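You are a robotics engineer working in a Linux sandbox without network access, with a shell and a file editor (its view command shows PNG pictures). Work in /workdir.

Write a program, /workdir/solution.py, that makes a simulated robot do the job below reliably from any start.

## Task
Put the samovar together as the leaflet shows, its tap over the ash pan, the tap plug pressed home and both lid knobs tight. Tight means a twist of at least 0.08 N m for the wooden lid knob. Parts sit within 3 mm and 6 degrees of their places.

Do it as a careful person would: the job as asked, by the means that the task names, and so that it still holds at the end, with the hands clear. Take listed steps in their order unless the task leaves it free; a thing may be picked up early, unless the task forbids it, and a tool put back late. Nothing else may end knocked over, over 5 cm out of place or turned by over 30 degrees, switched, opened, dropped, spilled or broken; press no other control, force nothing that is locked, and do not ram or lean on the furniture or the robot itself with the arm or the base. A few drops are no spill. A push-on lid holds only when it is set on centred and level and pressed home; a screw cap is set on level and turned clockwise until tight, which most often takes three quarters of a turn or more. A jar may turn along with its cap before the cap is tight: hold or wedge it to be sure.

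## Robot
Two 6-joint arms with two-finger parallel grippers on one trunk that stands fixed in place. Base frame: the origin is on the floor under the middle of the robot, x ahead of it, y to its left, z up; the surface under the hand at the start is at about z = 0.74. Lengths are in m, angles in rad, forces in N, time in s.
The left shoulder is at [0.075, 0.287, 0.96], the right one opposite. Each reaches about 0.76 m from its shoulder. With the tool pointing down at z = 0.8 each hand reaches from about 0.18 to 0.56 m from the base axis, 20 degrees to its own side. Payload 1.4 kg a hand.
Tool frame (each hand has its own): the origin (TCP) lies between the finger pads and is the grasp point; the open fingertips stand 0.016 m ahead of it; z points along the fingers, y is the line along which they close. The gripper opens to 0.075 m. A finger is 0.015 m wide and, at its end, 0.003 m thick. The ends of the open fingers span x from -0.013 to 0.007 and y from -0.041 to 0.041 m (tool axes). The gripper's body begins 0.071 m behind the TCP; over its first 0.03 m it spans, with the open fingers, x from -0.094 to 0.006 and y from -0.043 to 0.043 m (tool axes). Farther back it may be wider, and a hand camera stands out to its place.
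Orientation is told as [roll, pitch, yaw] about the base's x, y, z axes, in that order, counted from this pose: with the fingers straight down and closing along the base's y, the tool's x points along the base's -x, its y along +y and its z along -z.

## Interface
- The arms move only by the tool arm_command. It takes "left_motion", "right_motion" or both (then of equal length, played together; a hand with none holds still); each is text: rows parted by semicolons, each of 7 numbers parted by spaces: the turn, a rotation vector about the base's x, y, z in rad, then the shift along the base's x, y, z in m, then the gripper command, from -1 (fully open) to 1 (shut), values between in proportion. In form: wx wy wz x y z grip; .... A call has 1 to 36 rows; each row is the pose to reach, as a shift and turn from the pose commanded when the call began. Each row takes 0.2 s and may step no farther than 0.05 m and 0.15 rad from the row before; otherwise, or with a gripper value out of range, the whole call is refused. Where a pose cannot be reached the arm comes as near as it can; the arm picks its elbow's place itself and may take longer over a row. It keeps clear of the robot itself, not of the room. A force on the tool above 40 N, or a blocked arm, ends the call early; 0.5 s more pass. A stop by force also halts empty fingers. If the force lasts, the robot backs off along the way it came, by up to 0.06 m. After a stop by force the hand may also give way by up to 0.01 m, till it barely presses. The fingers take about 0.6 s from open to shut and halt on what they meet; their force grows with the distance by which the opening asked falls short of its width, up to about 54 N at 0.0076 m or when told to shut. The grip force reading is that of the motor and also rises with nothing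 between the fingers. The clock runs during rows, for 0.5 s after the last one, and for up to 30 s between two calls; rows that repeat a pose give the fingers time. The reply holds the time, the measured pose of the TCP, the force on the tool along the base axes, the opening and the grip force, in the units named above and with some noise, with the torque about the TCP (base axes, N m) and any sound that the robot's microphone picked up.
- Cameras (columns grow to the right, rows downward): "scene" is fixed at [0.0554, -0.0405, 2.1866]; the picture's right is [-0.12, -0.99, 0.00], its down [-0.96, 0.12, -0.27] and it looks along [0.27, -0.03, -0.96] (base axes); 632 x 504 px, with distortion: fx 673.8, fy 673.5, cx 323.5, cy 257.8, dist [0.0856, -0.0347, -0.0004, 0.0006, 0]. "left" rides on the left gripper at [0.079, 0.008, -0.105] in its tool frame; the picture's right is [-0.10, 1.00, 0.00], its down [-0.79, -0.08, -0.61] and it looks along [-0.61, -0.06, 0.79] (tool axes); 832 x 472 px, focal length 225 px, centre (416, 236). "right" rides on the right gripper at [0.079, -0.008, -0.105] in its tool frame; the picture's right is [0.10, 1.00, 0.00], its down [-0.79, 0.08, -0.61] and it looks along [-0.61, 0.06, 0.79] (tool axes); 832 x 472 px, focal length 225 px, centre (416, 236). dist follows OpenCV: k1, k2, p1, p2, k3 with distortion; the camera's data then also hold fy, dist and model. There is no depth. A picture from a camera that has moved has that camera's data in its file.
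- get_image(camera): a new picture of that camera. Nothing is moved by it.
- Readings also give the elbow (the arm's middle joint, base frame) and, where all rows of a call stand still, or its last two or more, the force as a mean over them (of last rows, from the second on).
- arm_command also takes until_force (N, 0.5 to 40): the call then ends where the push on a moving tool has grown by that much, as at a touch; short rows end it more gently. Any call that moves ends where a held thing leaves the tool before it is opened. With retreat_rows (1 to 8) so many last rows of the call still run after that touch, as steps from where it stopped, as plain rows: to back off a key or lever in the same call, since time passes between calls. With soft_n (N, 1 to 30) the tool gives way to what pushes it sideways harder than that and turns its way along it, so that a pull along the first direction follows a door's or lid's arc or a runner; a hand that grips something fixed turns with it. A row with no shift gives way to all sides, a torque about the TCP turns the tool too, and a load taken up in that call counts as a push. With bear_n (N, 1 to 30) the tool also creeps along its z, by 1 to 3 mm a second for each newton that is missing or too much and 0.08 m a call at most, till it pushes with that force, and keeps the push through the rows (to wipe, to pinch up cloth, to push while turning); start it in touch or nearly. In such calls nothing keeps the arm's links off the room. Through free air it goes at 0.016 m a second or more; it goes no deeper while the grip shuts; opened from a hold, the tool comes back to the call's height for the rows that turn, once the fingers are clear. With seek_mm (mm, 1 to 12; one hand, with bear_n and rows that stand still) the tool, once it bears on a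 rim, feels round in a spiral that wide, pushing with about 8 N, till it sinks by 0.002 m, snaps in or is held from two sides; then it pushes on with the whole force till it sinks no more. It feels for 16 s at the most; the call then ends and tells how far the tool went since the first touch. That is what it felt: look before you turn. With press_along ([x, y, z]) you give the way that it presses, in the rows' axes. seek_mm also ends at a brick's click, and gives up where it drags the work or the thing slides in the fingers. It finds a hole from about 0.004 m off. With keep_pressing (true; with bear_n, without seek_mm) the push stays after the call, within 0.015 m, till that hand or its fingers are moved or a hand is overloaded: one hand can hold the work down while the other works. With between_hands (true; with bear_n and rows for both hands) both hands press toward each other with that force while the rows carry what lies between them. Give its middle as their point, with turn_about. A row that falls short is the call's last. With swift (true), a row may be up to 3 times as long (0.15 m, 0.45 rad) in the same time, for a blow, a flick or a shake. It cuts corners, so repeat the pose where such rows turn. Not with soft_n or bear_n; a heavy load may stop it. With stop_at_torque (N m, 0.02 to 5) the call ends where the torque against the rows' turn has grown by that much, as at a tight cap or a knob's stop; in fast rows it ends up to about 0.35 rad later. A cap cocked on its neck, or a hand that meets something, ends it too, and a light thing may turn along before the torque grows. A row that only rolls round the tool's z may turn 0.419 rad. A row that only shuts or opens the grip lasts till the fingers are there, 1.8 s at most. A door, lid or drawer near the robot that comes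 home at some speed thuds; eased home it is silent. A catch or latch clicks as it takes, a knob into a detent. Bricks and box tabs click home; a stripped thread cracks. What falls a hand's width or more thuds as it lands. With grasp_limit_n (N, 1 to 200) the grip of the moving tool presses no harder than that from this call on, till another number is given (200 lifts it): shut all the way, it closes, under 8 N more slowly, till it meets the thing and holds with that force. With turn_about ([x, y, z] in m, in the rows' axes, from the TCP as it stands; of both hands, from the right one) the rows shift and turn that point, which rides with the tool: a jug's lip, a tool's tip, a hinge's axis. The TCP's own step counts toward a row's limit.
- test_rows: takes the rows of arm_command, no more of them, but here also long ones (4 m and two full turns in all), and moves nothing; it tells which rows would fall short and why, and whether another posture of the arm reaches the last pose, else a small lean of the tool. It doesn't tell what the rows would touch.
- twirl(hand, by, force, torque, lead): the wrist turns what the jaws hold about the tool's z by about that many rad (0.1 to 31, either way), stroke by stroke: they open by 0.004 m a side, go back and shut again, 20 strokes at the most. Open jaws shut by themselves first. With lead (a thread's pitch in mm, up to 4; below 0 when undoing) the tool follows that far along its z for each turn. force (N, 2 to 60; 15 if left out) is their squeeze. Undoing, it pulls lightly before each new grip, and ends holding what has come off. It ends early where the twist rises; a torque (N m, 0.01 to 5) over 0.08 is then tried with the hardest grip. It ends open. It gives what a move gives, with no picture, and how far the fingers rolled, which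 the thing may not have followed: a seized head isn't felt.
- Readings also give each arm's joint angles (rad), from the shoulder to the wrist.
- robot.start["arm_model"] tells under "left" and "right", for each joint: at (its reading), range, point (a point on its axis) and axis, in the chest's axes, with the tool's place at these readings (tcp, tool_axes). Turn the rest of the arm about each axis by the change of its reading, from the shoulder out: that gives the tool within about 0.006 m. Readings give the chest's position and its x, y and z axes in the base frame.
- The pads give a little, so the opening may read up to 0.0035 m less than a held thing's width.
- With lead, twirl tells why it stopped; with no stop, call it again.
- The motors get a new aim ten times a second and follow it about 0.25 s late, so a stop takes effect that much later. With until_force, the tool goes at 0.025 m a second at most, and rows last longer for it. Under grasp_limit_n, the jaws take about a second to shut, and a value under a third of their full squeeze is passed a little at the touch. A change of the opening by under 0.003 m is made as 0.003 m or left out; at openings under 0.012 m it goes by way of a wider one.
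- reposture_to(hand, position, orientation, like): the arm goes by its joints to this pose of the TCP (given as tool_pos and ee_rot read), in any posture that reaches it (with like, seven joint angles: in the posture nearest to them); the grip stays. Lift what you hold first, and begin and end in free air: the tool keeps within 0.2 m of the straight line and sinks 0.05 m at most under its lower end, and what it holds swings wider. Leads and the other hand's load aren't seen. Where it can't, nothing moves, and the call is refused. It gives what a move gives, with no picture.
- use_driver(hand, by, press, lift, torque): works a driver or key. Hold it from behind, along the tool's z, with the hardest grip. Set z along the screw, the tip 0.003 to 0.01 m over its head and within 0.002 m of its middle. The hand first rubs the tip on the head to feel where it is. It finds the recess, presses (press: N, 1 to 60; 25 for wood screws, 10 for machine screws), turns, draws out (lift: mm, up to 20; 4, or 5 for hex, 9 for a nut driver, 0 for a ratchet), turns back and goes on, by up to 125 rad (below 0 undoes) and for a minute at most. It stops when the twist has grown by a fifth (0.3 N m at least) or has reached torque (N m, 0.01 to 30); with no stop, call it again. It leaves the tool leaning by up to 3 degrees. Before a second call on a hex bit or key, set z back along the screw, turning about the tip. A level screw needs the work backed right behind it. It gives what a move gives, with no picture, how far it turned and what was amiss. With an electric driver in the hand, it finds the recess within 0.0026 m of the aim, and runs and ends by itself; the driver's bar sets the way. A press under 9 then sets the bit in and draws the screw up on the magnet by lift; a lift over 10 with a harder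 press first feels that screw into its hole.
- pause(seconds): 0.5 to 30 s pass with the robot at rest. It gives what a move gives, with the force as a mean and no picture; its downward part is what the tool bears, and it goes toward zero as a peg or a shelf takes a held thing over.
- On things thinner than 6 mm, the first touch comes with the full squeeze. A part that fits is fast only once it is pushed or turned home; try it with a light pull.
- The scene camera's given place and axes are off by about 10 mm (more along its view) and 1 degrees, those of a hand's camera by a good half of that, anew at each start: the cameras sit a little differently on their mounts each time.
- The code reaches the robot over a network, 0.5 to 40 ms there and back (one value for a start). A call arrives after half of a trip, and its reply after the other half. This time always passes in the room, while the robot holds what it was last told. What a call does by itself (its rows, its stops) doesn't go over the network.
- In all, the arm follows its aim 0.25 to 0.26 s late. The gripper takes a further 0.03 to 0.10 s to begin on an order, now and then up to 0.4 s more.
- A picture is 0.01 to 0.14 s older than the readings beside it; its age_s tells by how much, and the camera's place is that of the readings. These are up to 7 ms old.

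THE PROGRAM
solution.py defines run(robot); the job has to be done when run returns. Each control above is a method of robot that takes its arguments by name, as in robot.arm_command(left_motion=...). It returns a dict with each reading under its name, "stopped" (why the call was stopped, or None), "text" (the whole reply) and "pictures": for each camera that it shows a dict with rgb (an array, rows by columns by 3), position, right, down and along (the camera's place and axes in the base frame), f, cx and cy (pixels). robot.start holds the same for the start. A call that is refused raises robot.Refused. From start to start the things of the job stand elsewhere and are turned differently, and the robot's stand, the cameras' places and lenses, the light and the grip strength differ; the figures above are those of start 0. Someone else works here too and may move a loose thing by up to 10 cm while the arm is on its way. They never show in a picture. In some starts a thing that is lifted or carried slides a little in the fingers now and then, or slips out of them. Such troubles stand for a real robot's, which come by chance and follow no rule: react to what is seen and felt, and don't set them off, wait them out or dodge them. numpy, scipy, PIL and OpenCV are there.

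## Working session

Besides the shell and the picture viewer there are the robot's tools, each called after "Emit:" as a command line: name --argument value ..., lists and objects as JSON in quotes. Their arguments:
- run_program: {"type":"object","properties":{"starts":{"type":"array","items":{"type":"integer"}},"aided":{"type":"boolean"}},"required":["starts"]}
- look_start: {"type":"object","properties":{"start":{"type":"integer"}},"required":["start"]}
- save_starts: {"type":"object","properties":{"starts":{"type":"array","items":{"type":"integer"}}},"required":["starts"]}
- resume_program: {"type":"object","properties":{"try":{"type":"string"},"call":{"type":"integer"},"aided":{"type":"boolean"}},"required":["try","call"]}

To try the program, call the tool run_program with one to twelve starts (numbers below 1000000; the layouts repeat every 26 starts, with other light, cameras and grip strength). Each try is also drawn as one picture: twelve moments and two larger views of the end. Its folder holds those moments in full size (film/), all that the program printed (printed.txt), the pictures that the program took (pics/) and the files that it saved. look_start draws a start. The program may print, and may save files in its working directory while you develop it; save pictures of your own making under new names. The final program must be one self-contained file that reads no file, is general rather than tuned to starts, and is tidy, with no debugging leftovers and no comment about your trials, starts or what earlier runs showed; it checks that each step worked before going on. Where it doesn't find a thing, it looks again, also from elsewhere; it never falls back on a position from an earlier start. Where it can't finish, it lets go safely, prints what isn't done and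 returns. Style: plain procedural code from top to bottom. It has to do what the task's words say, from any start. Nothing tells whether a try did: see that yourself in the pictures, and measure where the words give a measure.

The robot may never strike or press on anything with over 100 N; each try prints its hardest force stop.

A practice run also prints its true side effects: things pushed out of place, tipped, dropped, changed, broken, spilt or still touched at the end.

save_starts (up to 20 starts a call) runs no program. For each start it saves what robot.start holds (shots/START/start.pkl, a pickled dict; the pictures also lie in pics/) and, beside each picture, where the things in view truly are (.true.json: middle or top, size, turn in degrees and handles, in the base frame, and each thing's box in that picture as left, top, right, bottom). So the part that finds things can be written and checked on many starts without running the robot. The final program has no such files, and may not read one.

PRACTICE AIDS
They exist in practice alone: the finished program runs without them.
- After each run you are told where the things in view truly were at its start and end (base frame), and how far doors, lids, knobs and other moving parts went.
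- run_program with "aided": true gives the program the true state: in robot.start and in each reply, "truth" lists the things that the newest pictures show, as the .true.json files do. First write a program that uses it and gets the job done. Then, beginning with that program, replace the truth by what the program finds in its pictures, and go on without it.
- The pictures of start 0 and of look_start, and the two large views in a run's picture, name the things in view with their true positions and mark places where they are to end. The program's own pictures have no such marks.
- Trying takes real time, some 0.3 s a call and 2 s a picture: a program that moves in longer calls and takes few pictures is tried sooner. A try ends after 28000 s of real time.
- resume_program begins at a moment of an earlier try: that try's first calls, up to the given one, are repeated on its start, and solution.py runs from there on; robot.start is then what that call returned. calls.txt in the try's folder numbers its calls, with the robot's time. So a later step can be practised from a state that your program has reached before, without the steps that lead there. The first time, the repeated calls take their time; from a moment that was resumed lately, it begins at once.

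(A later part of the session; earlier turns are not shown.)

```bash
cd /workdir/dev; cat src/f_motion.py src/g_survey.py src/c_filter.py
```

```text
# ---------------------------------------------------------------- driving the soft joints

STIFFNESS = np.array([80, 80, 80, 10, 10, 10])
FRICTION = np.array([.5, .5, .55, .2, .19, .19])
FRICTION_SHARE = np.array([.18, .18, .13, .05, .05, .05])
SCATTER = np.array([.0015, .002, .002, .002, .002, .002])
OPEN = 0.075


def read_pose(reply, hand):
    return pose(Rotation.from_euler("xyz", reply[hand + "_ee_rot"]).as_matrix(), reply[hand + "_tool_pos"]) @ DOWN


def read_arm(reply, hand):
    side = SIDE[hand]
    q = (np.delete(reply[hand + "_joint angles"], 2) - [0, 0, np.pi / 2, 0, np.pi / 2, 0]) * [-side, 1, 1, 1, -side, -side]
    load = load_torque(hand, q) * S.drive[hand].lag[12] * S.drive[hand].carry
    strain = (inverse(hand, S.drive[hand].aim) - q - load / STIFFNESS) / [.005, .02, .012, .015, .015, .015]
    return SimpleNamespace(hand=hand, q=q, opening=reply[hand + "_gripper_width"],
                           strain=np.clip(strain, -1, 1), torque=own_weight(hand, q) + load)


def take_in(reply):
    """Takes over the readings after a move."""
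    for hand in SIDE:
        before, S.arm[hand] = S.arm[hand], read_arm(reply, hand)
        let_drift(hand, 0.01 + norm(S.arm[hand].q - before.q) / 0.6 + norm(S.arm[hand].torque - before.torque) / 5)


def held_by(hand):
    return next((name for name, parent in S.parent.items() if parent == hand), None)


def load_torque(hand, q):
    """The torques that hold up each kilogram of what is in the hand."""
    name = held_by(hand)
    if name is None:
        return np.zeros(6)
    return 9.81 * jacobian(hand, q, apply(forward(hand, q) @ S.offset[name], SHAPES[name].middle)[0])[2]


def friction_lag(hand, torque):
    return (FRICTION + FRICTION_SHARE * np.abs(torque)) / STIFFNESS + S.drive[hand].lag[6:12]


def rows_to(hand, poses):
    drive = S.drive[hand]
    rows = np.c_[rvec(poses @ inv(drive.aim)), (poses - drive.aim)[:, :3, 3], np.full(len(poses), 1 - 2 * drive.opening / OPEN)]
    return "; ".join(" ".join(f"{value:.6f}" for value in row) for row in rows)


def send(hand, aims):
    """Plays joint aims as rows."""
    drive = S.drive[hand]
    poses, last = [], inverse(hand, drive.aim)
    for aim in np.clip(aims, LOWEST, HIGHEST):
        step = inv(forward(hand, last)) @ forward(hand, aim)
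        count = int(max(norm(step[:3, 3]) / 0.046, norm(rvec(step)) / 0.14)) + 1
        poses.extend(forward(hand, np.linspace(last, aim, count + 1)[1:]))
        last = aim
    for first in range(0, len(poses), 36):
        batch = np.array(poses[first:first + 36])
        reply = S.robot.arm_command(**{hand + "_motion": rows_to(hand, batch)})
        stopped = reply["stopped"] or ("out of reach" if "would meet" in reply["text"] else None)
        drive.aim = read_pose(reply, hand) if stopped else batch[-1]
        take_in(reply)
        if stopped:
            drive.lag_doubt[:6, :6] += 0.02 ** 2 * np.eye(6)
            raise Trouble(f"the {hand} arm stopped: {stopped}")
    return reply


def follow(hand, path, carry=None, push=(0, 0, 0), free=True):
    """Takes the joints through a path of readings, one a row, each led by its friction, play and load.

    carry: the share of a held part's weight to bear. push: a force to apply. Both may go row by row.
    A move through free air teaches each joint's bias and friction, and the mass in the hand.
    """
    drive, last = S.drive[hand], S.arm[hand].q
    way, run = 0.5 * S.arm[hand].strain, np.zeros(6)
    distance = norm(path[-1] - last)
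    aims = []
    for q, share, force in zip(path, np.broadcast_to(drive.carry if carry is None else carry, len(path)),
                               np.broadcast_to(push, (len(path), 3))):
        moving = np.abs(q - last) > 1e-6
        run = np.where(moving & (run * (q - last) < 0), 0, run) + q - last
        way, last, drive.carry = np.where(moving, np.sign(run), way), q, share
        per_kilo = share * load_torque(hand, q)
        load = drive.lag[12] * per_kilo + force @ jacobian(hand, q, forward(hand, q)[:3, 3])[:3]
        friction = friction_lag(hand, own_weight(hand, q) + load)
        goal = q + (PLAY - S.x[SLOT[hand, "play"]]) * (way - S.arm[hand].strain) * (run != 0)
        aims.append(goal + drive.lag[:6] + way * friction + load / STIFFNESS)
    reply = send(hand, aims + aims[-1:] * (2 if distance > 0.15 else 0))
    miss = goal - S.arm[hand].q
    note("follow", hand, len(path), (miss * 1000).round(), way.round(1), drive.lag[12])  # DEV
    drive.lag_doubt += np.diag([1] * 12 + [0]) * (0.0004 ** 2 + 0.002 ** 2 * min(distance, 1))
    if free:
        crept = (run == 0) & (np.abs(miss) > 0.005)
        miss, way = miss + crept * (way + np.sign(miss)) * friction, np.where(crept, -np.sign(miss), way)
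        slid = crept | (np.abs(run) > 0.55 * friction)
        H = np.c_[np.eye(6), np.diag(way), per_kilo / STIFFNESS][slid]
        gain = drive.lag_doubt @ H.T @ inv(H @ drive.lag_doubt @ H.T + np.diag(SCATTER[slid] * (1 + min(5 * distance, 1))) ** 2)
        drive.lag += gain @ miss[slid]
        drive.lag_doubt -= gain @ H @ drive.lag_doubt
    return reply


def glide(corners, pace):
    """Rows along a line through these postures, at about pace rad a row, eased in and out."""
    corners = np.array(corners)
    lengths = np.r_[0, np.cumsum(np.abs(np.diff(corners, axis=0) * [1.3, 1.3, 1.3, 1, 1, .9]).max(1) + 1e-9)]
    count = int(lengths[-1] / pace) + 3
    speeds = np.minimum(np.minimum(np.arange(count) + 1, np.arange(count, 0, -1) - 0.5), 2.5)
    along = np.cumsum(speeds) / speeds.sum() * lengths[-1]
    return np.array([np.interp(along, lengths, joint) for joint in corners.T]).T


def set_grip(hand, opening):
    S.drive[hand].opening = min(opening, OPEN)
    send(hand, [inverse(hand, S.drive[hand].aim)] * 2)


def steer(hand, now, wanted, slack, easy=np.zeros(6), free=True):
    """Brings a pose that rides with the tool nearer to the wanted one. False if it is near enough.

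    slack: the error to put up with along and about each axis; easy: a joint move that may be off too.
    Only the joints that are worth it move. They stick, so each takes a run-up for a short step.
    """
    arm = S.arm[hand]
    J = jacobian(hand, arm.q + joint_error(arm), now[:3, 3])
    scale = inv(np.linalg.cholesky(np.diag(np.square(slack)) + np.outer(J @ easy, J @ easy)))
    error, J = scale @ np.r_[(wanted - now)[:3, 3], rvec(wanted @ inv(now))], scale @ J
    note("steer", hand, (wanted - now)[:3, 3] * 1000, np.degrees(rvec(wanted @ inv(now))), norm(error))  # DEV
    if norm(error) < 1:
        return False
    options = []
    for used in np.array(list(product((0, 1), repeat=6)))[1:]:
        step = np.linalg.solve((J * used).T @ (J * used) + 30 * np.eye(6), (J * used).T @ error)
        step = used * (np.clip(arm.q + step, LOWEST + 0.025, HIGHEST - 0.025) - arm.q)
        options.append((norm(error - J @ step) ** 2 + 0.5 * norm(J * used * SCATTER) ** 2 + 0.02 * used.sum(), step))
    step = min(options, key=lambda option: option[0])[1]
    run_up = 0.65 * friction_lag(hand, arm.torque) + 0.002
    way = np.where(np.arange(6) == 1, 1, np.sign(step))
    start = np.where((step != 0) & (np.abs(step) < run_up), step - way * run_up, 0)
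    start = np.sign(start) * np.maximum(np.abs(start), 0.8 * run_up)
    follow(hand, [*[arm.q + start] * (2 if start.any() else 0), *glide([arm.q + start, arm.q + step], 0.02), arm.q + step], free=free)
    return True


# ---------------------------------------------------------------- keeping clear

# Balls (mm) that cover the hand and its camera in the tool's axes, and the arm's links.
HAND_BALLS = np.array([*[(x, y, -79, 16) for x in (-80, -55, -30, -6) for y in (-29, 0, 29)],
                       *[(-44, 0, z, 33) for z in (-105, -135, -165, -195)],
                       (87, 0, -115, 27), (10, 0, -118, 12), (40, 0, -118, 12)]) / 1000
LINK_BALLS = {2: np.array([(80, 0, 1224, 50), *[(x, 0, 1284, 40) for x in (130, 180, 230, 280, 325)]]) / 1000,
              3: np.array([(399, 0, 1350, 42), (350, 0, 1320, 35)]) / 1000}


def arm_balls(hand, q, opening, levels=(15.5, 9, 1, -7, -15, -25, -35, -45, -53, -62, -70)):
    """Middles and radii of balls that cover an arm in these postures."""
    chain = twist(S.x[SLOT[hand, "base"]]) @ links(hand, q + joint_error(S.arm[hand]))
    fingers = np.vstack([finger_section(side, opening, z) for side in (-1, 1) for z in levels])
    groups = [(chain[5] @ FLANGE, np.r_[np.pad(fingers, ((0, 0), (0, 1))), HAND_BALLS])]
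    groups += [(chain[k], balls) for k, balls in LINK_BALLS.items()]
    return np.concatenate([apply(T, b[:, :3]) for T, b in groups], -2), np.concatenate([b[:, 3] for _, b in groups])


def room_around(points, radii, names):
    """The least gap between each set of balls and these parts."""
    gaps = np.full(points.shape[:-1], 0.05)
    for name in names:
        near = norm(points - apply(where(name), SHAPES[name].middle), axis=-1) - radii < SHAPES[name].radius + 0.05
        gaps[near] = np.minimum(gaps[near], gap_to(name, points[near]) - np.broadcast_to(radii, near.shape)[near])
    return gaps.min(-1)


def shelf_gap(points, radii):
    """The same for the shelf that the arms stand on."""
    return (np.maximum(points[..., 0] - 0.15, points[..., 2] - 0.9) - radii).min(-1)


def arm_gap(hand, points, radii, posture):
    """The spare room between each set of balls and the other arm in this posture."""
    others, other_radii = arm_balls(OTHER[hand], posture, OPEN, (10, -25, -60))
    squares = (points ** 2).sum(-1)[..., None] + (others ** 2).sum(1) - 2 * points @ others.T
    return (np.sqrt(np.abs(squares)) - radii[:, None] - other_radii).min((-1, -2)) - 0.03


def clearance(hand, q, opening, close=(), other=None):
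    """The least gap round an arm and its load in each posture. The things in close may come 5 mm nearer."""
    points, radii = arm_balls(hand, q, opening)
    for name in S.parent:
        if rides_on(name, hand):
            load = apply(tool_at(S.arm[hand], q) @ inv(where(hand)) @ where(name), SHAPES[name].points)
            points, radii = np.concatenate([points, load], -2), np.r_[radii, np.zeros(load.shape[-2])]
    standing_parts = [name for name in S.parent if not rides_on(name, hand)]
    return np.min([
        (points[..., 2] - radii).min(-1) - TABLE + 0.005 * ("table" in close),
        shelf_gap(points, radii),
        arm_gap(hand, points, radii, S.arm[OTHER[hand]].q if other is None else other),
        room_around(points, radii, [name for name in standing_parts if name not in close]),
        room_around(points, radii, [name for name in standing_parts if name in close]) + 0.005], 0)


def meets_body(hand, poses):
    """Asks the robot whether it would refuse one of these tool poses as too near its own body."""
    poses = shift(x=-0.008, z=-0.008) @ forward(hand, joints_for(hand, np.array(poses)))
    return any("robot's body" in S.robot.test_rows(**{hand + "_motion": rows_to(hand, T[None])})["text"]
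               for T in poses if T[0, 3] < 0.3)


def route(hand, goal):
    """Postures that lead to the goal clear of everything, with the hand's slant kept."""
    start, opening = S.arm[hand].q, max(S.arm[hand].opening, S.drive[hand].opening)
    end_gaps = clearance(hand, np.array([start, goal]), opening)
    dice = np.random.default_rng(0)
    share = np.sort(np.clip(dice.uniform(-0.7, 0.6, (1500, 2)) * [1, -1] + [0, 1], 0, 1))
    detours = np.array([[0, -1, 0, 1, 0, 0], [0, 0, -1, 1, 0, 0], [1, 0, 0, 0, 0, 0], [0, 0, 0, -0.2 if held_by(hand) else -1, 0, 0]])
    sizes = dice.uniform([0, -0.7, -0.4, 0], [1, 0.6, 0.4, 0.6], (1500, 2, 4)) * dice.uniform(0.15, 1, (1500, 1, 1))
    vias = np.clip(start + share[..., None] * (goal - start) + sizes @ detours, LOWEST + 0.04, HIGHEST - 0.04)
    routes = [np.array([start, goal])] + [np.array([start, *via, goal]) for via in vias]
    routes.sort(key=lambda corners: norm(np.diff(corners[:, :4], axis=0), axis=1).sum())
    for wanted in 0.028, 0.012:
        for corners in routes:
            q = glide(corners, 0.05)
            need = np.minimum(wanted, (end_gaps - 0.003 + 0.08 * norm((q[:, None] - [start, goal])[..., :3], axis=2)).min(1))
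            if all((clearance(hand, q[k], opening) >= need[k]).all() for k in (slice(1, None, 5), slice(None))):
                return corners
    raise Trouble(f"the {hand} arm has no free way")


def travel(hand, goal):
    if np.abs(goal - S.arm[hand].q).max() > 0.03:
        follow(hand, glide(route(hand, goal), 0.085 if held_by(hand) else 0.12))


def tool_pose(hand, bearing, reach, z, heading, slant):
    """A tool pose seen from the arm's own base; angles count outward."""
    side = SIDE[hand]
    return (shift(.06, .3 * side) @ spin(side * bearing) @ shift(reach, 0, z)
            @ spin(side * heading) @ spin(-slant, (0, 1, 0)) @ DOWN)


def parked(hand):
    return inverse(hand, tool_pose(hand, 0.95, 0.25, 0.99, 0, 0.15))


def park(hand):
    travel(hand, parked(hand))


# ---------------------------------------------------------------- looking round

SURVEY = [(-.7, .27, 1.0, .7, 0), (-.6, .42, 1.0, .3, .3), (-.15, .47, 1.0, -.3, .55), (.2, .42, 1.0, -.1, .4),
          (.3, .33, 1.0, -1.3, .2), (.2, .25, 1.04, -.2, .3)]
LANDMARKS = ["lid", "grate", "block", "teapot", "firebox", "cap"]


def picture(hand):
    return make_view(hand, S.robot.get_image(camera=hand)["pictures"][hand]["rgb"])


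def sweep(hand):
    """Pictures of the table from all over one arm's side."""
    park(OTHER[hand])
    S.drive[hand].opening = OPEN
    views = []
    for stop in SURVEY:
        travel(hand, inverse(hand, tool_pose(hand, *stop)))
        views.append(picture(hand))
        track(views[-1], S.parent)
        for name in LANDMARKS:
            if name not in S.parent and find(views[-1:], name, 0.45):
                doubt(name, standing(0.03, 0))
                track(views[-1], [name])
    return views


def survey():
    """Calibrates both arms on the plainest parts, then finds all parts."""
    first = min(SIDE, key=lambda hand: abs(where(hand)[1, 3]))
    views = sweep(first) + sweep(OTHER[first])
    S.edge = find_edge(views)
    S.parent.clear()
    for name in SHAPES:
        if name != "plug":
            find(views, name)
    S.views = views  # DEV
    for name in SHAPES:
        if name not in S.parent:
            find_again(name)


def vantage(hand, target, size, distance, elevation, avoid, lowest=0.79, busy=()):
    """A free posture from which a hand's camera sees a ball of this size, or None.

    It looks across the lines of sight from the eyes in avoid, and leaves the other arm room for the postures in busy.
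    """
    stops = np.random.default_rng(1).uniform([-1.4, .19, lowest, -2, 0], [0.9, .58, 1.15, 2, 1.1], (30000, 5))
    q = inverse(hand, tool_pose(hand, *stops.T))
    q = q[(leeway(q) > 0.1) & (q[:, 2] > -0.9)]
    cameras = tool_at(S.arm[hand], q) @ S.mount[hand]
    corners = project(apply(inv(cameras), target + max(size, 0.03) * np.array(list(product((-1, 1), repeat=3)))))
    framed = np.flatnonzero((sample(clear_of_hands(hand, S.arm[hand].opening), corners) == 255).all(1))
    sight = cameras[:, :3, 3] - target
    cost = np.abs(norm(sight, axis=1) - distance) / 0.07 + ((np.arcsin(unit(sight)[:, 2]) - elevation) / 0.25) ** 2
    for eye in avoid:
        cost += 3 * (unit(sight) @ unit(eye - target)) ** 2 + 3 * (norm(cameras[:, :3, 3] - eye, axis=1) < 0.08)
    other = S.arm[OTHER[hand]]
    balls, radii = arm_balls(other.hand, other.q, other.opening)
    for some in framed[np.argsort(cost[framed])][:min(len(framed) // 50, 40) * 50].reshape(-1, 50):
        fronts = target + size * unit(unit(sight[some] * [1, 1, 0]) + unit(sight[some]))
        lines = np.linspace(fronts, cameras[some, :3, 3], 20, axis=1)[:, 1:]
        gaps = [(norm(lines[:, :, None] - balls, axis=3) - radii).min((1, 2)) + 0.015, shelf_gap(lines, 0) + 0.02,
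                clearance(hand, q[some], OPEN), *[arm_gap(hand, *arm_balls(hand, q[some], OPEN), posture) for posture in busy]]
        for i, front, gap in zip(some, fronts, np.min(gaps, 0)):
            bodies = ((SHAPES[name], inv(cameras[i]) @ where(name)) for name in S.parent)
            if gap > 0.025 and cast(bodies, apply(inv(cameras[i]), front[None]))[0][0] > 1:
                note("vantage", hand, norm(sight[i]), np.degrees(np.arcsin(unit(sight)[i, 2])), cost[i])  # DEV
                return q[i]
    return None


def look(*hands):
    """Takes a picture with each hand. Tells of each standing part in sight if one of them shows it in its place."""
    seen = {}
    for hand in hands:
        S.view[hand] = picture(hand)
        for name, there in track(S.view[hand], [name for name in S.parent if S.parent[name] not in SIDE]).items():
            seen[name] = there or seen.get(name, False)
    return seen


def rise(hand):
    """Lifts a hand straight up, over the height of all loose parts, as far as it is free to go."""
    q = joints_for(hand, shift(z=np.linspace(0, max(0.96 - where(hand)[2, 3], 0), 12)) @ where(hand))
    gaps = clearance(hand, q, S.arm[hand].opening)
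    free = np.cumprod((leeway(q) > 0.02) & (gaps > min(gaps[0], 0.012) - 0.002)).sum()
    if free > 1 and norm(q[free - 1] - q[0]) > 0.03:
        follow(hand, glide(q[:free], 0.08))


def find_again(name):
    """Searches for a part round its last place, from several sides, and then on the whole table."""
    target = np.r_[where(name)[:2, 3], TABLE] if name in S.parent else None
    sought = "block" if name == "plug" and S.parent.get(name, "block") == "block" else name
    views, eyes = [], []
    for hand in SIDE:
        rise(hand)
    for k in range(0 if target is None else 3):
        hand = "left" if target[1] > (0.25 if k % 2 else -0.25) else "right"
        park(OTHER[hand])
        goal = vantage(hand, target, 0.08, 0.33, 0.9, eyes, 0.96)
        if goal is not None:
            travel(hand, goal)
            if look(hand).get(name):
                return
            views.append(S.view[hand])
            eyes.append(camera_frame(S.arm[hand])[0][:3, 3])
            if len(views) > 1 and find(views, sought, 0.38):
                return
    if not find(views + sweep("left") + sweep("right"), sought, 0.3):
        raise Trouble(f"the {name} was not found")


# ---------------------------------------------------------------- the estimate of arms and parts

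# How far each arm may be from its readings: its base, joint zeros, play and sag, its camera's
# mount, and a drift that changes with the posture.
ARM_DOUBT = {"base": [.008, .008, .006, .012, .012, .015], "zero": [.01, .02, .015, .055, .035, .035],
             "play": [.0013] * 6, "sag": [0, .001, .001, .008, .008, 0],
             "drift": [.001, .001, .001, .0035, .0035, .0035], "mount": [.0004] * 3 + [.003] * 3}
KEYS = [*product(SIDE, ARM_DOUBT), *SHAPES]
SLOT = {key: slice(6 * i, 6 * i + 6) for i, key in enumerate(KEYS)}
PLAY = np.array([.003, .001, .0004, .0017, .0035, .004])
LINK_MASSES = [(1, 1.3, [.08, 0, 1.09]), (2, .9, [.2, 0, 1.28]), (3, .45, [.39, 0, 1.33]), (5, 1.1, [.47, 0, 1.284])]


def own_weight(hand, q):
    """The torques with which the joints hold up the arm."""
    chain = links(hand, q)
    return sum(9.81 * mass * jacobian(hand, q, apply(chain[k], np.array([at]))[0])[2] * (np.arange(6) <= k)
               for k, mass, at in LINK_MASSES)


def joint_error(arm):
    zero, play, sag = (S.x[SLOT[arm.hand, kind]] for kind in ("zero", "play", "sag"))
    return zero + (play - PLAY) * arm.strain + sag * arm.torque


def tool_at(arm, q):
    """Where the tool truly is when the joints read q."""
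    return twist(S.x[SLOT[arm.hand, "base"]]) @ forward(arm.hand, q + joint_error(arm)) @ twist(S.x[SLOT[arm.hand, "drift"]])


def joints_for(hand, T):
    """What the joints read when the tool truly is at T."""
    bare = inv(twist(S.x[SLOT[hand, "base"]])) @ T @ inv(twist(S.x[SLOT[hand, "drift"]]))
    return inverse(hand, bare) - joint_error(S.arm[hand])


def tool_frame(arm):
    """The tool's pose, and how it shifts and turns with the filter's state."""
    T, J = tool_at(arm, arm.q), np.zeros((6, len(S.x)))
    screws = jacobian(arm.hand, arm.q + joint_error(arm), np.zeros(3))
    for kind, block in zip(ARM_DOUBT, [np.eye(6), screws, screws * arm.strain, screws * arm.torque, adjoint(T)]):
        J[:, SLOT[arm.hand, kind]] = block
    return T, J


def camera_frame(arm):
    T, J = tool_frame(arm)
    T = T @ S.mount[arm.hand] @ twist(S.x[SLOT[arm.hand, "mount"]])
    J[:, SLOT[arm.hand, "mount"]] = adjoint(T)
    return T, J


def frame(name):
    """The same for the table, a hand or a part. Each part rides on one of these, its parent."""
    if name == "table":
        return np.eye(4), np.zeros((6, len(S.x)))
    if name in SIDE:
        return tool_frame(S.arm[name])
    T, J = frame(S.parent[name])
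    T = T @ S.offset[name]
    J[:, SLOT[name]] = adjoint(T)
    return T, J


def where(name):
    if name in SIDE:
        return tool_at(S.arm[name], S.arm[name].q)
    return np.eye(4) if name == "table" else where(S.parent[name]) @ S.offset[name]


def rides_on(name, carrier):
    return name == carrier or name in S.parent and rides_on(S.parent[name], carrier)


def doubt(key, spread):
    S.P[SLOT[key], SLOT[key]] += np.diag(np.square(spread))


def declare(name, parent, offset, spread):
    """Starts afresh with a part."""
    S.parent[name], S.offset[name] = parent, offset
    S.P[SLOT[name]] = S.P[:, SLOT[name]] = 0
    doubt(name, spread)


def hand_over(name, parent):
    """From now on the part rides on another parent."""
    (T, J), (parent_T, parent_J) = frame(name), frame(parent)
    F = np.eye(len(S.x))
    F[SLOT[name]] = adjoint(inv(T)) @ (J - parent_J)
    S.P = F @ S.P @ F.T
    S.parent[name], S.offset[name] = parent, inv(parent_T) @ T


def let_drift(hand, change):
    keep, slot = np.exp(-change), SLOT[hand, "drift"]
    S.x[slot] *= keep
    S.P[slot] *= keep
    S.P[:, slot] *= keep
    doubt((hand, "drift"), np.multiply(ARM_DOUBT["drift"], np.sqrt(1 - keep ** 2)))


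def expect(view, name):
    """A part's pose in a camera's axes, the covariance of that in its own axes, and its link to the state."""
    (T, J), (C, camera_J) = frame(name), camera_frame(view.arm)
    link = adjoint(inv(T)) @ (J - camera_J)
    return inv(C) @ T, link @ S.P @ link.T + 1e-10 * np.eye(6), link


def absorb(link, spread, fitted):
    """Updates the filter with a fit, which moved a part from where it was expected."""
    gain = S.P @ link.T @ inv(spread)
    S.x += gain @ fitted.move
    S.P -= gain @ (spread - fitted.spread) @ gain.T
    S.P = (S.P + S.P.T) / 2
    for name in S.parent:
        S.offset[name] = S.offset[name] @ twist(S.x[SLOT[name]])
    for name in SHAPES:
        S.x[SLOT[name]] = 0
```

```bash
cd /workdir/dev; cat harness.py n.sh res.sh mid.sh ed.py env.sh; ls /workdir /workdir/runs 2>/dev/null | tail -30
```

```text
# ======== development harness
import pickle, os, time, sys, glob, traceback
np.set_printoptions(precision=1, suppress=True, linewidth=200, formatter={'float': lambda x: '%.1f' % x})
cv2.setNumThreads(1)
DEV = SimpleNamespace(out=None, n=0, t=0, truth={}, log=[], cpu=time.process_time())
TRUE_NAMES = {'samovar firebox': 'firebox', 'ash pan': 'pan', 'fire grate': 'grate', 'brass boiler': 'boiler', 'boiler lid': 'lid', 'teapot crown': 'crown', 'enamel teapot': 'teapot', 'tea strainer': 'strainer', 'enamel teapot lid': 'cap', 'tap plug': 'plug', 'wooden lid knob': 'knob', 'key block': 'block'}
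def note(*a):
    DEV.out.write('%d %.0f ' % (DEV.n, DEV.t) + ' '.join('%.2f' % x if isinstance(x, (float, np.floating)) else str(x) for x in a) + '\n'); DEV.out.flush()
def true_pose(t):
    n = TRUE_NAMES[t['name']]
    return shift(*t['centre'][:2], t['foot_top_z'][0]) @ spin(np.radians(t['yaw'])) @ shift(*{'boiler': [0, .026, 0], 'teapot': [.0007, 0, 0]}.get(n, [0, 0, 0]))
def keep_truth(r):
    new = {}
    for t in r.get('truth') or []:
        if t['name'] in TRUE_NAMES: new.setdefault(TRUE_NAMES[t['name']], []).append(t)
    if len(new.get('knob', [])) == 1 and 'knob' in DEV.truth:
        far = max(DEV.truth['knob'], key=lambda t: norm(np.subtract(t['centre'], new['knob'][0]['centre'])))
        if norm(np.subtract(far['centre'], new['knob'][0]['centre'])) > .02: new['knob'].append(far)
    DEV.truth.update(new); DEV.fresh = new
def true_of(name):
    return min(DEV.truth[name.split()[0]], key=lambda t: norm((true_pose(t) - where(name))[:3, 3]))
def compare():
    E = {n: np.r_[(where(n) - true_pose(true_of(n)))[:2, 3] * 1000, np.degrees(wrap(yaw_of(where(n)) - yaw_of(true_pose(true_of(n))), SHAPES[n].period or 1e-9))] for n in S.parent if n.split()[0] in DEV.truth}
    A = np.array([[[1, 0, -where(n)[1, 3]], [0, 1, where(n)[0, 3]]] for n in E]); b = np.array([e[:2] for e in E.values()]); w = np.ones(len(E))
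    for _ in range(20):
        x = np.linalg.lstsq((A * w[:, None, None]).reshape(-1, 3), (b * w[:, None]).ravel(), rcond=None)[0]; r = norm(b - A @ x, axis=1); w = 1 / np.sqrt(1 + r * r / 4)
    s = 'gauge %s median %.1f ' % (x, np.median(r)) + ' '.join('%s(%.0fmm %.0fdeg)' % (n, d, E[n][2]) for n, d in zip(E, r) if d > 4 or abs(E[n][2]) > 5) + ' missing %s' % [n for n in SHAPES if n not in S.parent]
    note('compare', s); print(s)
def versus(name, parent):
    if name.split()[0] in DEV.truth and parent in DEV.truth:
        a, b = inv(true_pose(true_of(parent))) @ true_pose(true_of(name)), inv(where(parent)) @ where(name)
        if not SHAPES[parent].period: a = spin(yaw_of(true_pose(true_of(parent))) - yaw_of(where(parent))) @ a
        note('versus', name, 'true', a[:3, 3] * 1000, 'yaw %.0f tilt %.0f' % (np.degrees(yaw_of(a)), true_of(name)['tilt']), 'mine', b[:3, 3] * 1000, np.degrees(rvec(b)))
def tell(*names, camera=None):
    if camera and getattr(DEV, 'chatty', 0): S.robot.get_image(camera=camera)
    if not camera or getattr(DEV, 'chatty', 0): note('TRUE', *['%s %s yaw %.0f tilt %.0f;' % (n, true_pose(true_of(n))[:3, 3] * 1000 - [0, 0, 740], true_of(n)['yaw'], true_of(n)['tilt']) for n in names if n.split()[0] in DEV.fresh])
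def checkpoint(label):
    if not getattr(DEV, 'replay', 0): pickle.dump({k: v for k, v in vars(S).items() if k not in ('robot', 'view', 'views')}, open('state_%d.pkl' % DEV.n, 'wb'))
    note('CHECKPOINT', label)
def verdict():
    out = []
    for n in S.done[1:]:
        p = STEPS[n].parent; P = true_pose(true_of(p))
        if p == 'crown': P = shift(*P[:3, 3]) @ spin(yaw_of(true_pose(true_of('boiler'))))
        if p == 'lid': P = P @ spin(np.pi * (abs(wrap(yaw_of(P) - yaw_of(where('lid')))) > 1.57))
        a = inv(P @ STEPS[n].seat) @ true_pose(true_of(n)); d = norm(a[:3, 3]) * 1000; y = np.degrees(wrap(yaw_of(a), SHAPES[n].period or 1e-9)); t = true_of(n)['tilt']
        note('VERDICT', n, a[:3, 3] * 1000, y, t)
        if d > 2.3 or abs(y) > 3.5 or t > 2: out.append('%s %s %.0fdeg tilt%.0f' % (n, a[:3, 3] * 1000, y, t))
    print('done', len(S.done), 'off:', *out)
class Spy:
    def __init__(s, robot):
        s.r = robot; s.start = robot.start; s.Refused = robot.Refused; keep_truth(robot.start)
        s.f = open('log.pkl', 'wb'); pickle.dump(dict(robot.start), s.f)
    def __getattr__(s, k):
        def call(**kw):
            DEV.n += 1
            try: r = getattr(s.r, k)(**kw)
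            except s.Refused as e:
                note('REFUSED', k, e); pickle.dump((k, kw, str(e)), s.f); raise
            DEV.t = r.get('time', DEV.t); DEV.last = r
            if k == 'get_image': keep_truth(r)
            elif k == 'test_rows': 'body' in r['text'] and note('REPLY test body')
            elif r['stopped'] or 'reach' in r['text'] or any('sound' in x or 'hear' in x for x in r): note('REPLY', k, r['stopped'], [l for l in r['text'].split('\n') if not l.startswith(('left_', 'right_', 'chest', 'time'))])
            pickle.dump((k, kw, {**r, 'pictures': {c: {**p, 'rgb': cv2.imencode('.png', p['rgb'], [cv2.IMWRITE_PNG_COMPRESSION, 1])[1]} for c, p in r['pictures'].items()}}), s.f); s.f.flush()
            return r
        return call
plain_run = run
def run(robot):
    DEV.out = open('notes.txt', 'w')
    try: plain_run(Spy(robot))
    except Trouble as e: print('TROUBLE', e)
    except Exception: print(traceback.format_exc()[-600:]); note(traceback.format_exc())
    try: verdict()
    except Exception: print(traceback.format_exc()[-200:])
    print('calls', DEV.n, 'time', DEV.t, 'cpu %.0f' % (time.process_time() - DEV.cpu))
# n.sh RUN FROM TO [regex to keep]
awk -v a=$2 -v b=$3 '$1>=a && $1<=b' /workdir/runs/${1/_/_start}/notes.txt | grep -E "^[0-9]+ [0-9]+ (${4:-[^t]})" | cut -d' ' -f1,3- | sed 's/\.0 / /g;s/\.0]/]/g' | cut -c1-200
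# res.sh RUN CALL [extra.py]
cat > /tmp/res.py <<X
DEV.n = $2
def begin(robot): vars(S).update(pickle.load(open('/workdir/runs/${1/_/_start}/state_$2.pkl', 'rb')), robot=robot, view={})
def survey(): pass
def compare(): pass
def choose_site(): return []
X
python build.py /tmp/res.py $3
# mid.sh RUN CALL experiment.py : the experiment defines trial()
[ -f /workdir/runs/${1/_/_start}/mid_$2.pkl ] || python -c "exec(open('rp.py').read());mkstate('$1',$2)"
cat > /tmp/res.py <<X
DEV.n = $2
def plain_run(robot):
    vars(S).update(pickle.load(open('/workdir/runs/${1/_/_start}/mid_$2.pkl', 'rb')), robot=robot, view={}); trial()
X
python build.py /tmp/res.py $3
import glob
def sub(a,b,n=1):
    hits=[f for f in sorted(glob.glob('/workdir/dev/src/*.py'))+['/workdir/dev/harness.py'] if a in open(f).read()]
    tot=sum(open(f).read().count(a) for f in hits);assert tot==n or (n==0 and tot),(tot,a)
    for f in hits: s=open(f).read();open(f,'w').write(s.replace(a,b))
def redef(name,text):
    import re
    for f in sorted(glob.glob('/workdir/dev/src/*.py')):
        s=open(f).read();m=re.search(r'^def %s\(.*?(?=^\S|\Z)'%name,s,re.S|re.M)
        if m: open(f,'w').write(s[:m.start()]+(text.strip('\n')+'\n\n\n' if text.strip() else '')+s[m.end():]);return
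    raise KeyError(name)
export OMP_NUM_THREADS=1 OPENBLAS_NUM_THREADS=1 PYTHONPATH=$PYTHONPATH:/workdir/dev
009_start3
009_start4
009_start5
009_start6
009_start7
009_start8
010_start0
010_start3
011_start0
011_start3
012_start0
013_start0
014_start0
015_start0
016_start0
016_start2
016_start3
016_start4
017_start0
018_start0
019_start0
019_start3
020_start0
021_start0
022_start14
022_start5
023_start14
023_start5
024_start14
024_start5
```

```bash
cd /workdir/dev; cat src/a_base.py | sed -n 1,149p; cat src/b_shapes.py; cat rp.py
```

```text
"""Puts the samovar together, guided by the two hand cameras.

Outline models of the parts are fitted to the pictures. A Kalman filter turns these
fits into the places of the parts and the errors of the arms' readings. Moves are
planned in joint space and lead each joint by its friction.
"""
from itertools import product
from types import SimpleNamespace

import cv2
import numpy as np
from numpy.linalg import inv, norm
from scipy.spatial import ConvexHull
from scipy.spatial.transform import Rotation

TABLE = 0.74
SIDE = {"left": 1, "right": -1}
OTHER = {"left": "right", "right": "left"}
S = SimpleNamespace()  # all that is known of the robot and the parts; filled by begin()


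class Trouble(Exception):
    """A step did not work out."""


# ---------------------------------------------------------------- poses

def unit(v):
    return v / np.maximum(norm(v, axis=-1, keepdims=True), 1e-12)


def wrap(angle, period=2 * np.pi):
    return (angle + period / 2) % period - period / 2


def rot(v):
    v = np.array(v, float)
    return Rotation.from_rotvec(v.reshape(-1, 3)).as_matrix().reshape(*v.shape, 3)


def rvec(R):
    return Rotation.from_matrix(R[..., :3, :3]).as_rotvec()


def pose(R, p=(0, 0, 0)):
    T = np.zeros(np.broadcast_shapes(np.shape(R)[:-2], np.shape(p)[:-1]) + (4, 4))
    T[..., :3, :3], T[..., :3, 3], T[..., 3, 3] = R, p, 1
    return T


def shift(x=0.0, y=0.0, z=0.0):
    return pose(np.eye(3), np.stack(np.broadcast_arrays(x, y, z), -1))


def spin(angle, axis=(0, 0, 1)):
    return pose(rot(np.multiply.outer(angle, axis)))


def twist(x):
    return pose(rot(x[3:]), x[:3])


def yaw_of(T):
    return np.arctan2(T[..., 1, 0] - T[..., 0, 1], T[..., 0, 0] + T[..., 1, 1])


def tilt_of(T):
    return np.arccos(np.clip(T[..., 2, 2], -1, 1))


def upright(T):
    return shift(*T[:3, 3]) @ spin(yaw_of(T))


def apply(T, points):
    return points @ np.swapaxes(T[..., :3, :3], -1, -2) + T[..., None, :3, 3]


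def adjoint(T):
    """Takes a small shift and turn from the axes of T to those that T is given in."""
    R = T[:3, :3]
    return np.block([[R, np.cross(T[:3, 3], R.T).T], [np.zeros((3, 3)), R]])


# ---------------------------------------------------------------- the arms' build

PIVOTS = np.array([[.06, 0, .96], [.08, 0, .96], [.08, 0, 1.224], [.325, 0, 1.284], [.399, 0, 1.284], [.399, 0, 1.284]])
AXES = np.array([[0, 0, 1.], [0, 1, 0], [0, 1, 0], [0, 1, 0], [0, 0, -1], [1, 0, 0]])
FLANGE = pose([[0, 0, 1], [0, 1, 0], [-1, 0, 0]], [.5653, 0, 1.24])
LOWEST = np.array([-2.58, -1.536, -1.25, -1.536, -1.536, -2.059])
HIGHEST = np.array([2.58, 2.059, 1.483, 1.536, 1.536, 2.059])
DOWN = np.diag([-1., 1, -1, 1])
PADS = shift(0.001, 0, 0.010)


def links(hand, q):
    """How each of the six links is displaced from the posture in which all angles are zero."""
    R = rot(q[..., None] * AXES)
    turns = pose(R, PIVOTS - (R @ PIVOTS[:, :, None])[..., 0])
    chain = [shift(y=0.3 * SIDE[hand])]
    for j in range(6):
        chain.append(chain[-1] @ turns[..., j, :, :])
    return chain[1:]


def forward(hand, q):
    return links(hand, q)[5] @ FLANGE


def jacobian(hand, q, point):
    """Shift of a point that rides with the tool, and turn of the tool, for a turn of each joint."""
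    chain = np.array(links(hand, q))
    axes = (chain[:, :3, :3] @ AXES[:, :, None])[..., 0]
    return np.c_[np.cross(axes, point - apply(chain, PIVOTS[:, None])[:, 0]), axes].T


def inverse(hand, T):
    """Joint angles for tool poses; the elbow comes out past its range where a pose is too far."""
    w = T[..., :3, 3] - .1663 * T[..., :3, 2] - .044 * T[..., :3, 0] - [.06, .3 * SIDE[hand], .96]
    q1 = np.arctan2(w[..., 1], w[..., 0])
    T = spin(-q1) @ T
    pitch, q5 = np.arctan2(-T[..., 2, 2], T[..., 0, 2]), -np.arcsin(np.clip(T[..., 1, 2], -1, 1))
    out, up = np.hypot(w[..., 0], w[..., 1]) - .02 - .074 * np.cos(pitch), w[..., 2] + .074 * np.sin(pitch)
    a, b, d = .264, np.hypot(.245, .06), np.hypot(out, up)
    q2 = np.arctan2(out, up) - np.arccos(np.clip((a * a + d * d - b * b) / (2 * a * d), -1, 1))
    q3 = np.arcsin(np.clip((a * a + b * b - d * d) / (2 * a * b), -1, 1)) + np.arctan2(.06, .245)
    T = spin(q5) @ spin(-pitch, (0, 1, 0)) @ T
    return np.stack([q1, q2, q3, pitch - q2 - q3, q5, np.arctan2(T[..., 2, 1], T[..., 1, 1])], -1)


def leeway(q):
    return np.minimum(q - LOWEST, HIGHEST - q).min(-1)


def finger_section(side, opening, z):
    """The corners of a finger's cross section, z mm ahead of the TCP."""
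    levels = [-70, -52, -13.4, 1.1, 15.5]
    back, thick = np.interp(z, levels, [-94, -52, -26, -17, -5]), np.interp(z, levels, [24.3, 23.3, 6.7, 4.2, 2.2])
    return np.array([(x, side * (500 * opening + y), z) for x in (7, back / 2, back) for y in (0, thick)]) / 1000


def hand_pieces(opening):
    """Convex pieces of the gripper in the tool's axes."""
    spans = [(15.5, 1.1), (1.1, -13.4), (-13.4, -52), (-52, -70)]
    fingers = [np.vstack([finger_section(side, opening, z) for z in span]) for side in (-1, 1) for span in spans]
    body = [product((-94, 8), (-43, 43), (-64, -87)), product((-74, -14), (-30, 30), (-87, -200))]
    return fingers + [np.array(list(corners)) / 1000 for corners in body]


# ---------------------------------------------------------------- the parts' shapes (mm)

# Mean and spread of each tone in lightness, redness and yellowness.
PALETTE = {
    "table": (5.04, -.30, .05, .22, .05, .04), "mirror": (4.65, -.24, .05, .30, .09, .05),
    "steel": (5.25, -.07, .00, .35, .06, .06), "grey": (4.75, -.06, .04, .40, .10, .08),
    "iron": (4.40, .00, .05, .25, .08, .06), "black": (4.00, -.04, .01, .30, .14, .11),
    "brass": (4.65, .19, .60, .28, .13, .15), "bronze": (4.15, .28, .55, .30, .20, .16),
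    "blue": (4.80, -.52, -.32, .28, .13, .10), "navy": (4.25, -.52, -.33, .30, .15, .12),
    "brown": (4.50, .21, .19, .28, .12, .07), "wood": (4.90, .23, .33, .25, .09, .08)}
TONE = {name: i for i, name in enumerate(PALETTE)}
TINT, TINT_SPREAD = np.hsplit(np.float32(list(PALETTE.values())), 2)


def stations(length):
    count = int(np.clip(length / 0.0013, 1, 28 + length / 0.005))
    return (np.arange(count) + 0.5) / count


def lathe(outline, at=(0, 0, 0), axis=(0, 0, 1)):
    """A turned shape from words: tones and radius,height pairs, with ~ at a soft corner.

    A row of its edges holds a point, the edge's run there, both faces' normals and whether it is sharp.
    """
    corners, sharp, tones = [], [], []
    for word in outline.split():
        if word in TONE:
            tone = TONE[word]
        else:
            corners.append([float(v) / 1000 for v in word.rstrip("~").split(",")])
            sharp.append(not word.endswith("~"))
            tones.append(tone)
    at, up = np.array(at) / 1000, unit(np.array(axis, float))
    spoke = unit(np.cross([0.31, 0.95, 0.02], up))
    runs = np.diff(corners, axis=0)
    faces = unit(runs[:, ::-1] * [1, -1])
    edges, cones = [], []
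    for i, (r, z) in enumerate(corners):
        if r > 0:
            out = rot(np.outer(2 * np.pi * stations(2 * np.pi * r), up)) @ spoke
            a, b = faces[max(i - 1, 0)], faces[min(i, len(faces) - 1)]
            edges.append(np.c_[at + r * out + z * up, np.cross(up, out) * 2 * np.pi * r / len(out),
                               a[0] * out + a[1] * up, b[0] * out + b[1] * up, np.full(len(out), sharp[i])])
    out, before, after = (rot(np.outer((np.arange(60) + d) * np.pi / 30, up)) @ spoke for d in (0, -0.5, 0.5))
    for (r, z), (dr, dz), n, tone in zip(corners, runs, faces, tones[1:]):
        cones.append([*(at + z * up), *(up if dz >= 0 else -up), max(abs(dz), 2e-5), r, dr, tone])
        along = stations(np.hypot(dr, dz)) if abs(dz) > max(0.0005, 0.2 * abs(dr)) else []
        edges += [np.c_[at + (r + s * dr) * out + (z + s * dz) * up, (dr * out + dz * up) / len(along),
                        n[0] * before + n[1] * up, n[0] * after + n[1] * up, np.zeros(60)] for s in along]
    return SimpleNamespace(edges=np.vstack(edges), cones=np.array(cones), solids=[])


def rod(tone, a, b, r):
    return lathe(f"{tone} {r},0~ {r},{norm(np.subtract(b, a))}~", a, np.subtract(b, a))


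def solid(top, side, corners):
    """A convex shape, with one tone on top and one on its sides."""
    hull = ConvexHull(np.array(list(corners)) / 1000)
    seams = {tuple(sorted(np.delete(hull.simplices[i], k))): [i, j]
             for i, row in enumerate(hull.neighbors) for k, j in enumerate(row)}
    edges = []
    for ends, faces in seams.items():
        (a, b), (n, m) = hull.points[list(ends)], hull.equations[faces, :3]
        along = stations(norm(b - a)) if n @ m < 0.999 else []
        edges += [[*(a + s * (b - a)), *((b - a) / len(along)), *n, *m, n @ m < 0.5] for s in along]
    planes = np.unique(hull.equations.round(7), axis=0)
    tones = np.where(planes[:, 2] > 0.5, TONE[top], TONE[side])
    return SimpleNamespace(edges=np.array(edges), cones=np.zeros((0, 10)), solids=[np.c_[planes, tones]])


def box(top, side, xs, ys, zs):
    return solid(top, side, product(xs, ys, zs))


def shape(pieces, bulk, blob, period=0.0):
    """Joins pieces. bulk: rounded boxes (radius, top, x, y, half x, half y) for keeping clear.

    blob: tone, radius and height of the patch that it makes from afar. period: the turn after which
    it looks the same, or 0 if it is round. The front, with slot, handle and tap, is at -y.
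    """
    edges = np.vstack([p.edges for p in pieces])
    _, sparse = np.unique((edges[:, :3] / 0.02).round(), axis=0, return_index=True)
    height = edges[:, 2].max()
    return SimpleNamespace(
        edges=edges, cones=np.vstack([p.cones for p in pieces]), solids=[s for p in pieces for s in p.solids],
        points=edges[sparse, :3], middle=np.array([[0, 0, height / 2]]), height=height,
        radius=norm(edges[:, :3] - [0, 0, height / 2], axis=1).max(),
        bulk=np.array([(*b, 0, 0, 0, 0)[:6] for b in bulk]) / 1000, blob=blob, period=period)


SHAPES = {
    "lid": shape(
        [lathe("brass 62,0~ 62,7~ 69.1,8 69.1,9.9~ 26.9,10.5 26.9,22 22.9,22 bronze 22.9,8"),
         *[lathe("steel 2.3,10 2.3,16.2~ 0,16.2", (x, 0, 0)) for x in (-56, 56)]],
        [(69, 11), (27, 22), (3, 17, -56), (3, 17, 56)], ("brass", 69, 10), np.pi),
    "firebox": shape(
        [box("iron", "iron", (-60, 60), (-60, 60), (10.5, 44)), box("black", "black", (-33, 33), (-60.1, -55), (15, 38.5)),
         lathe("iron 34.2,44 34.2,56 steel 30.3,56 iron 30.3,44.1 20.6,44.1 black 0,44.1")],
        [(6, 44, 0, 0, 55, 55), (34, 51)], ("iron", 66, 38), 2 * np.pi),
    "teapot": shape(
        [lathe("navy 24,0 24,8~ blue 31.3,13~ 40.5,20~ 44.3,27~ 44.7,35~ 44.1,43~ 42.3,50~ 37.6,57~ 26.8,65.6 26.8,77 "
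               "23.6,77 navy 23.6,65 black 40,40~ 0,8"),
         rod("black", (-38, 0, 58), (-63.5, 0, 60.6), 4), rod("black", (-71.5, 0, 53.6), (-72, 0, 36), 4),
         rod("black", (-44, 0, 28), (-61.5, 0, 29), 4), rod("blue", (44, 0, 31.7), (55, 0, 38.3), 6.8),
         rod("blue", (60, 0, 42), (63, 0, 57), 5.1), rod("blue", (68, 0, 63.3), (76, 0, 68), 4)],
        [(45, 56), (35, 63), (27, 77), (6, 65, -55, 0, 16), (6, 72, 62, 0, 11)], ("blue", 45, 40), 2 * np.pi),
    "boiler": shape(
        [lathe("bronze 40,0 40,22.4 brass 68,51.3 68,134.7 64.5,134.7 bronze 64.5,54~ 38,28~ 22,28~"),
         lathe("grey 22,28~ 22,172 steel 17.4,172 black 17.4,60~ 0,60"),
         lathe("bronze 0,44.8 10.8,44.8 10.8,67.4 brass 5.9,67.4 bronze 5.9,50~ 0,50", (0, -93.8, 0)),
         rod("brass", (0, -68, 58.5), (0, -82.8, 58.5), 5), rod("brass", (0, -104.8, 58.5), (0, -117, 52.3), 4),
         rod("brass", (0, -116, 52), (0, -117.3, 42), 4),
         *[rod("brown", (x, -15, 112.3), (x, 15, 112.3), 6.2) for x in (-94.8, 94.8)],
         *[rod("brass", (s * 64, y, 108.2), (s * 91.8, y, 112.3), 2.7) for s in (-1, 1) for y in (-24.8, 24.8)]],
        [(69, 135), (22, 172), (9, 119, 0, 0, 92, 19), (11, 68, 0, -97, 0, 16)], ("brass", 70, 90), 2 * np.pi),
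    "pan": shape(
        [box("steel", "grey", (-30, 30), (-36, 60), (1, 2)), box("steel", "grey", (-30.7, 30.7), (58.4, 60.8), (1, 19.6)),
         *[box("steel", "grey", (s * 28.3, s * 30.7), (-37, 60.8), (1, 19.6)) for s in (-1, 1)],
         box("steel", "grey", (-30.7, 30.7), (-36.5, -34.1), (1, 19.6)),
         box("steel", "grey", (-35.6, 35.6), (-40.1, -37.2), (0, 24)),
         box("brown", "brown", (-8.5, 8.5), (-60.2, -40.1), (7.5, 19.2))],
        [(5, 20, 0, 11, 26, 45), (3, 24, 0, -38.5, 33), (5, 19, 0, -50, 4, 6)], ("steel", 44, 12), 2 * np.pi),
    "grate": shape([lathe("black 28,0 28,5 iron 5.8,5 black 5.8,21 iron 0,21")], [(28, 5), (6, 21)], ("iron", 28, 5)),
    "cap": shape([lathe("navy 17,0 17,6~ blue 26.6,6.5 26.6,9.7~ 6.7,16 black 6.7,27.8 iron 5.5,29~ 0,29")],
                 [(27, 13), (7, 29)], ("blue", 27, 12)),
    "block": shape([lathe("wood 22,0 22,16 6.2,16 black 6.2,4~")], [(22, 16)], ("wood", 22, 14)),
    "crown": shape([lathe("mirror 25.4,0 25.4,22~ 30,24.4 30,38 steel 26.8,38 grey 26.8,28~ steel 18.7,28 mirror 18.7,25~")],
                   [(30, 38)], ("steel", 30, 34)),
    "strainer": shape([lathe("mirror 21.5,0 21.5,30~ 27.6,32.4 27.6,33 steel 19.5,33 grey 19.5,2~ 0,2")],
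                      [(28, 33)], ("steel", 28, 33)),
    "plug": shape(
        [lathe("brass 0,0 5.3,0 5.3,23.7 0,23.7"),
         solid("brass", "brass", [(s * x, y, z) for s in (-1, 1) for y in (-2.75, 2.75)
                                  for x, z in ((5.9, 26), (13, 36.3), (13, 39.3), (1.8, 50))])],
        [(6, 24), (3, 50, 0, 0, 10)], ("brass", 11, 32), np.pi),
    "knob 1": shape([lathe("brown 0,0 8.5,0 11.9,13.3~ 11.9,19 9.2,22~ 0,22")], [(12, 22)], ("brown", 13, 15))}
SHAPES["knob 2"] = SHAPES["knob 1"]


"""replay: exec(open('rp.py').read()); replay(run, stop=call number, cur=True for the current sources)"""
import glob,pickle,io,sys
class Halt(BaseException): pass
def load(run=None):
    exec(open(open(run+'/source.txt').read()).read() if run else ''.join(open(f).read() for f in sorted(glob.glob('/workdir/dev/src/[a-z]_*.py')))+open('/workdir/dev/harness.py').read(),globals())
def rdir(run): return sorted(glob.glob('/workdir/runs/'+run.replace('_','_start')))[-1]
def entries(run):
    f=open(rdir(run)+'/log.pkl','rb')
    while True:
        try: yield pickle.load(f)
        except EOFError: return
class Fake:
    class Refused(Exception): pass
    def __init__(s,run,stop): s.it=entries(run);s.start=next(s.it);s.stop=stop;keep_truth(s.start)
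    def __getattr__(s,k):
        def call(**kw):
            if DEV.n>=s.stop: raise Halt
            DEV.n+=1;k0,kw0,r=next(s.it,(None,)*3)
            if k0!=k or kw0.get('camera')!=kw.get('camera') or set(kw0)!=set(kw): print('diverged at',DEV.n,k0,k);raise Halt
            if isinstance(r,str): raise s.Refused(r)
            for p in r['pictures'].values(): p['rgb']=cv2.imdecode(p['rgb'],1);DEV.rgb=p['rgb'];DEV.cam=kw.get('camera')
            DEV.t=r.get('time',DEV.t);DEV.last=r
            if k=='get_image': keep_truth(r)
            return r
        return call
def replay(run,stop=1e9,cur=False,hook=None):
    load(None if cur else rdir(run));DEV.replay=1;DEV.out=open('/tmp/notes.txt','w')
    if hook: hook()
    try: plain_run(Fake(run,stop))
    except Halt: pass
def drawn(view,name=None,half=None,size=480,lines=True,label=''):
    rgb=(255*(np.clip(view.fine,0,255)/255)**.7).astype('u1');W=inv(camera_frame(view.arm)[0])
    if name:
        p=apply(W@where(name),SHAPES[name].middle)[0];c=project(p);half=half or FOCAL*SHAPES[name].radius/norm(p)*1.7+15;s=size/2/half;dim=(size,size)
    else: c=CENTRE;s=1;dim=(832,472)
    o=(np.array(dim)-1)/2;im=cv2.warpAffine(rgb,np.c_[np.eye(2)*s,o-s*c],dim,flags=cv2.INTER_CUBIC)
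    for n in S.parent if lines else ():
        T=W@where(n)
        for u in (edge_pixels(outline(view,SHAPES[n],T,neighbours(view,n,T))[0],T)[0]-c)*s+o: cv2.circle(im,tuple(np.round(u).astype(int).tolist()),int(s>2.5),(255,0,0) if n==name or not name else (0,255,255),-1)
    im=im[::-1,::-1].copy();cv2.putText(im,str(label),(4,18),0,.6,(255,255,0),2);return im
from common import mosaic,plot
def state(run,n,cur=True):
    load(None if cur else rdir(run));DEV.replay=1;DEV.out=open('/tmp/notes.txt','w');vars(S).update(pickle.load(open(rdir(run)+'/state_%d.pkl'%n,'rb')),view={})
def gallery(run,name,calls,size=420,cols=3,cur=False,**kw):
    ims=[]
    def hook():
        global track
        t0=track
        def track(view,names=None):
            s=t0(view,names)
            if DEV.n in calls and len(ims)<len(calls): ims.append(drawn(view,name if isinstance(name,str) else name[calls.index(DEV.n)],size=size,label=DEV.n,**kw))
            return s
    replay(run,max(calls),cur,hook,first=min(calls)-1);mosaic(ims,cols)
def replay(run,stop=1e9,cur=False,hook=None,first=0):
    global begin,survey,compare,choose_site
    load(None if cur else rdir(run));DEV.replay=1;DEV.out=open('/tmp/notes.txt','w')
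    ns=sorted(int(f.split('_')[-1][:-4]) for f in glob.glob(rdir(run)+'/state_*.pkl'))
    resumed='def survey(): pass' in open(open(rdir(run)+'/source.txt').read()).read()
    fake=Fake(run,stop);DEV.n=ns[0] if resumed else 0
    ok=[n for n in ns if n<=max(first,DEV.n) and (lambda s:s['focus']==list(STEPS)[min(len(s['done']),11)])(pickle.load(open(rdir(run)+'/state_%d.pkl'%n,'rb')))]
    if ok:
        while DEV.n<ok[-1]:
            e=next(fake.it);DEV.n+=1
            if e[0]=='get_image': keep_truth(e[2])
        def begin(robot): vars(S).update(pickle.load(open(rdir(run)+'/state_%d.pkl'%ok[-1],'rb')),robot=robot,view={})
        survey=compare=lambda:None;choose_site=lambda:[]
    if hook: hook()
    try: plain_run(fake)
    except Halt: pass
    except Trouble as e: print(e)
def gallery(run,name,calls,size=400,cols=4,cur=False,**kw):
    ims=[]
    def hook():
        global look
        l0=look
        def look(*hands,**k):
            s=l0(*hands,**k)
            if DEV.n in calls:
                for h in hands: ims.append(drawn(S.view[h],name if isinstance(name,str) else name[calls.index(DEV.n)],size=size,label='%d %s'%(DEV.n,h),**kw))
            return s
    replay(run,max(calls),cur,hook,first=min(calls)-1);mosaic(ims,cols)
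def mkstate(run,n):
    replay(run,n,first=n-1);pickle.dump({k: v for k, v in vars(S).items() if k not in ('robot', 'view', 'views')}, open(rdir(run)+'/mid_%d.pkl' % n, 'wb'))
```

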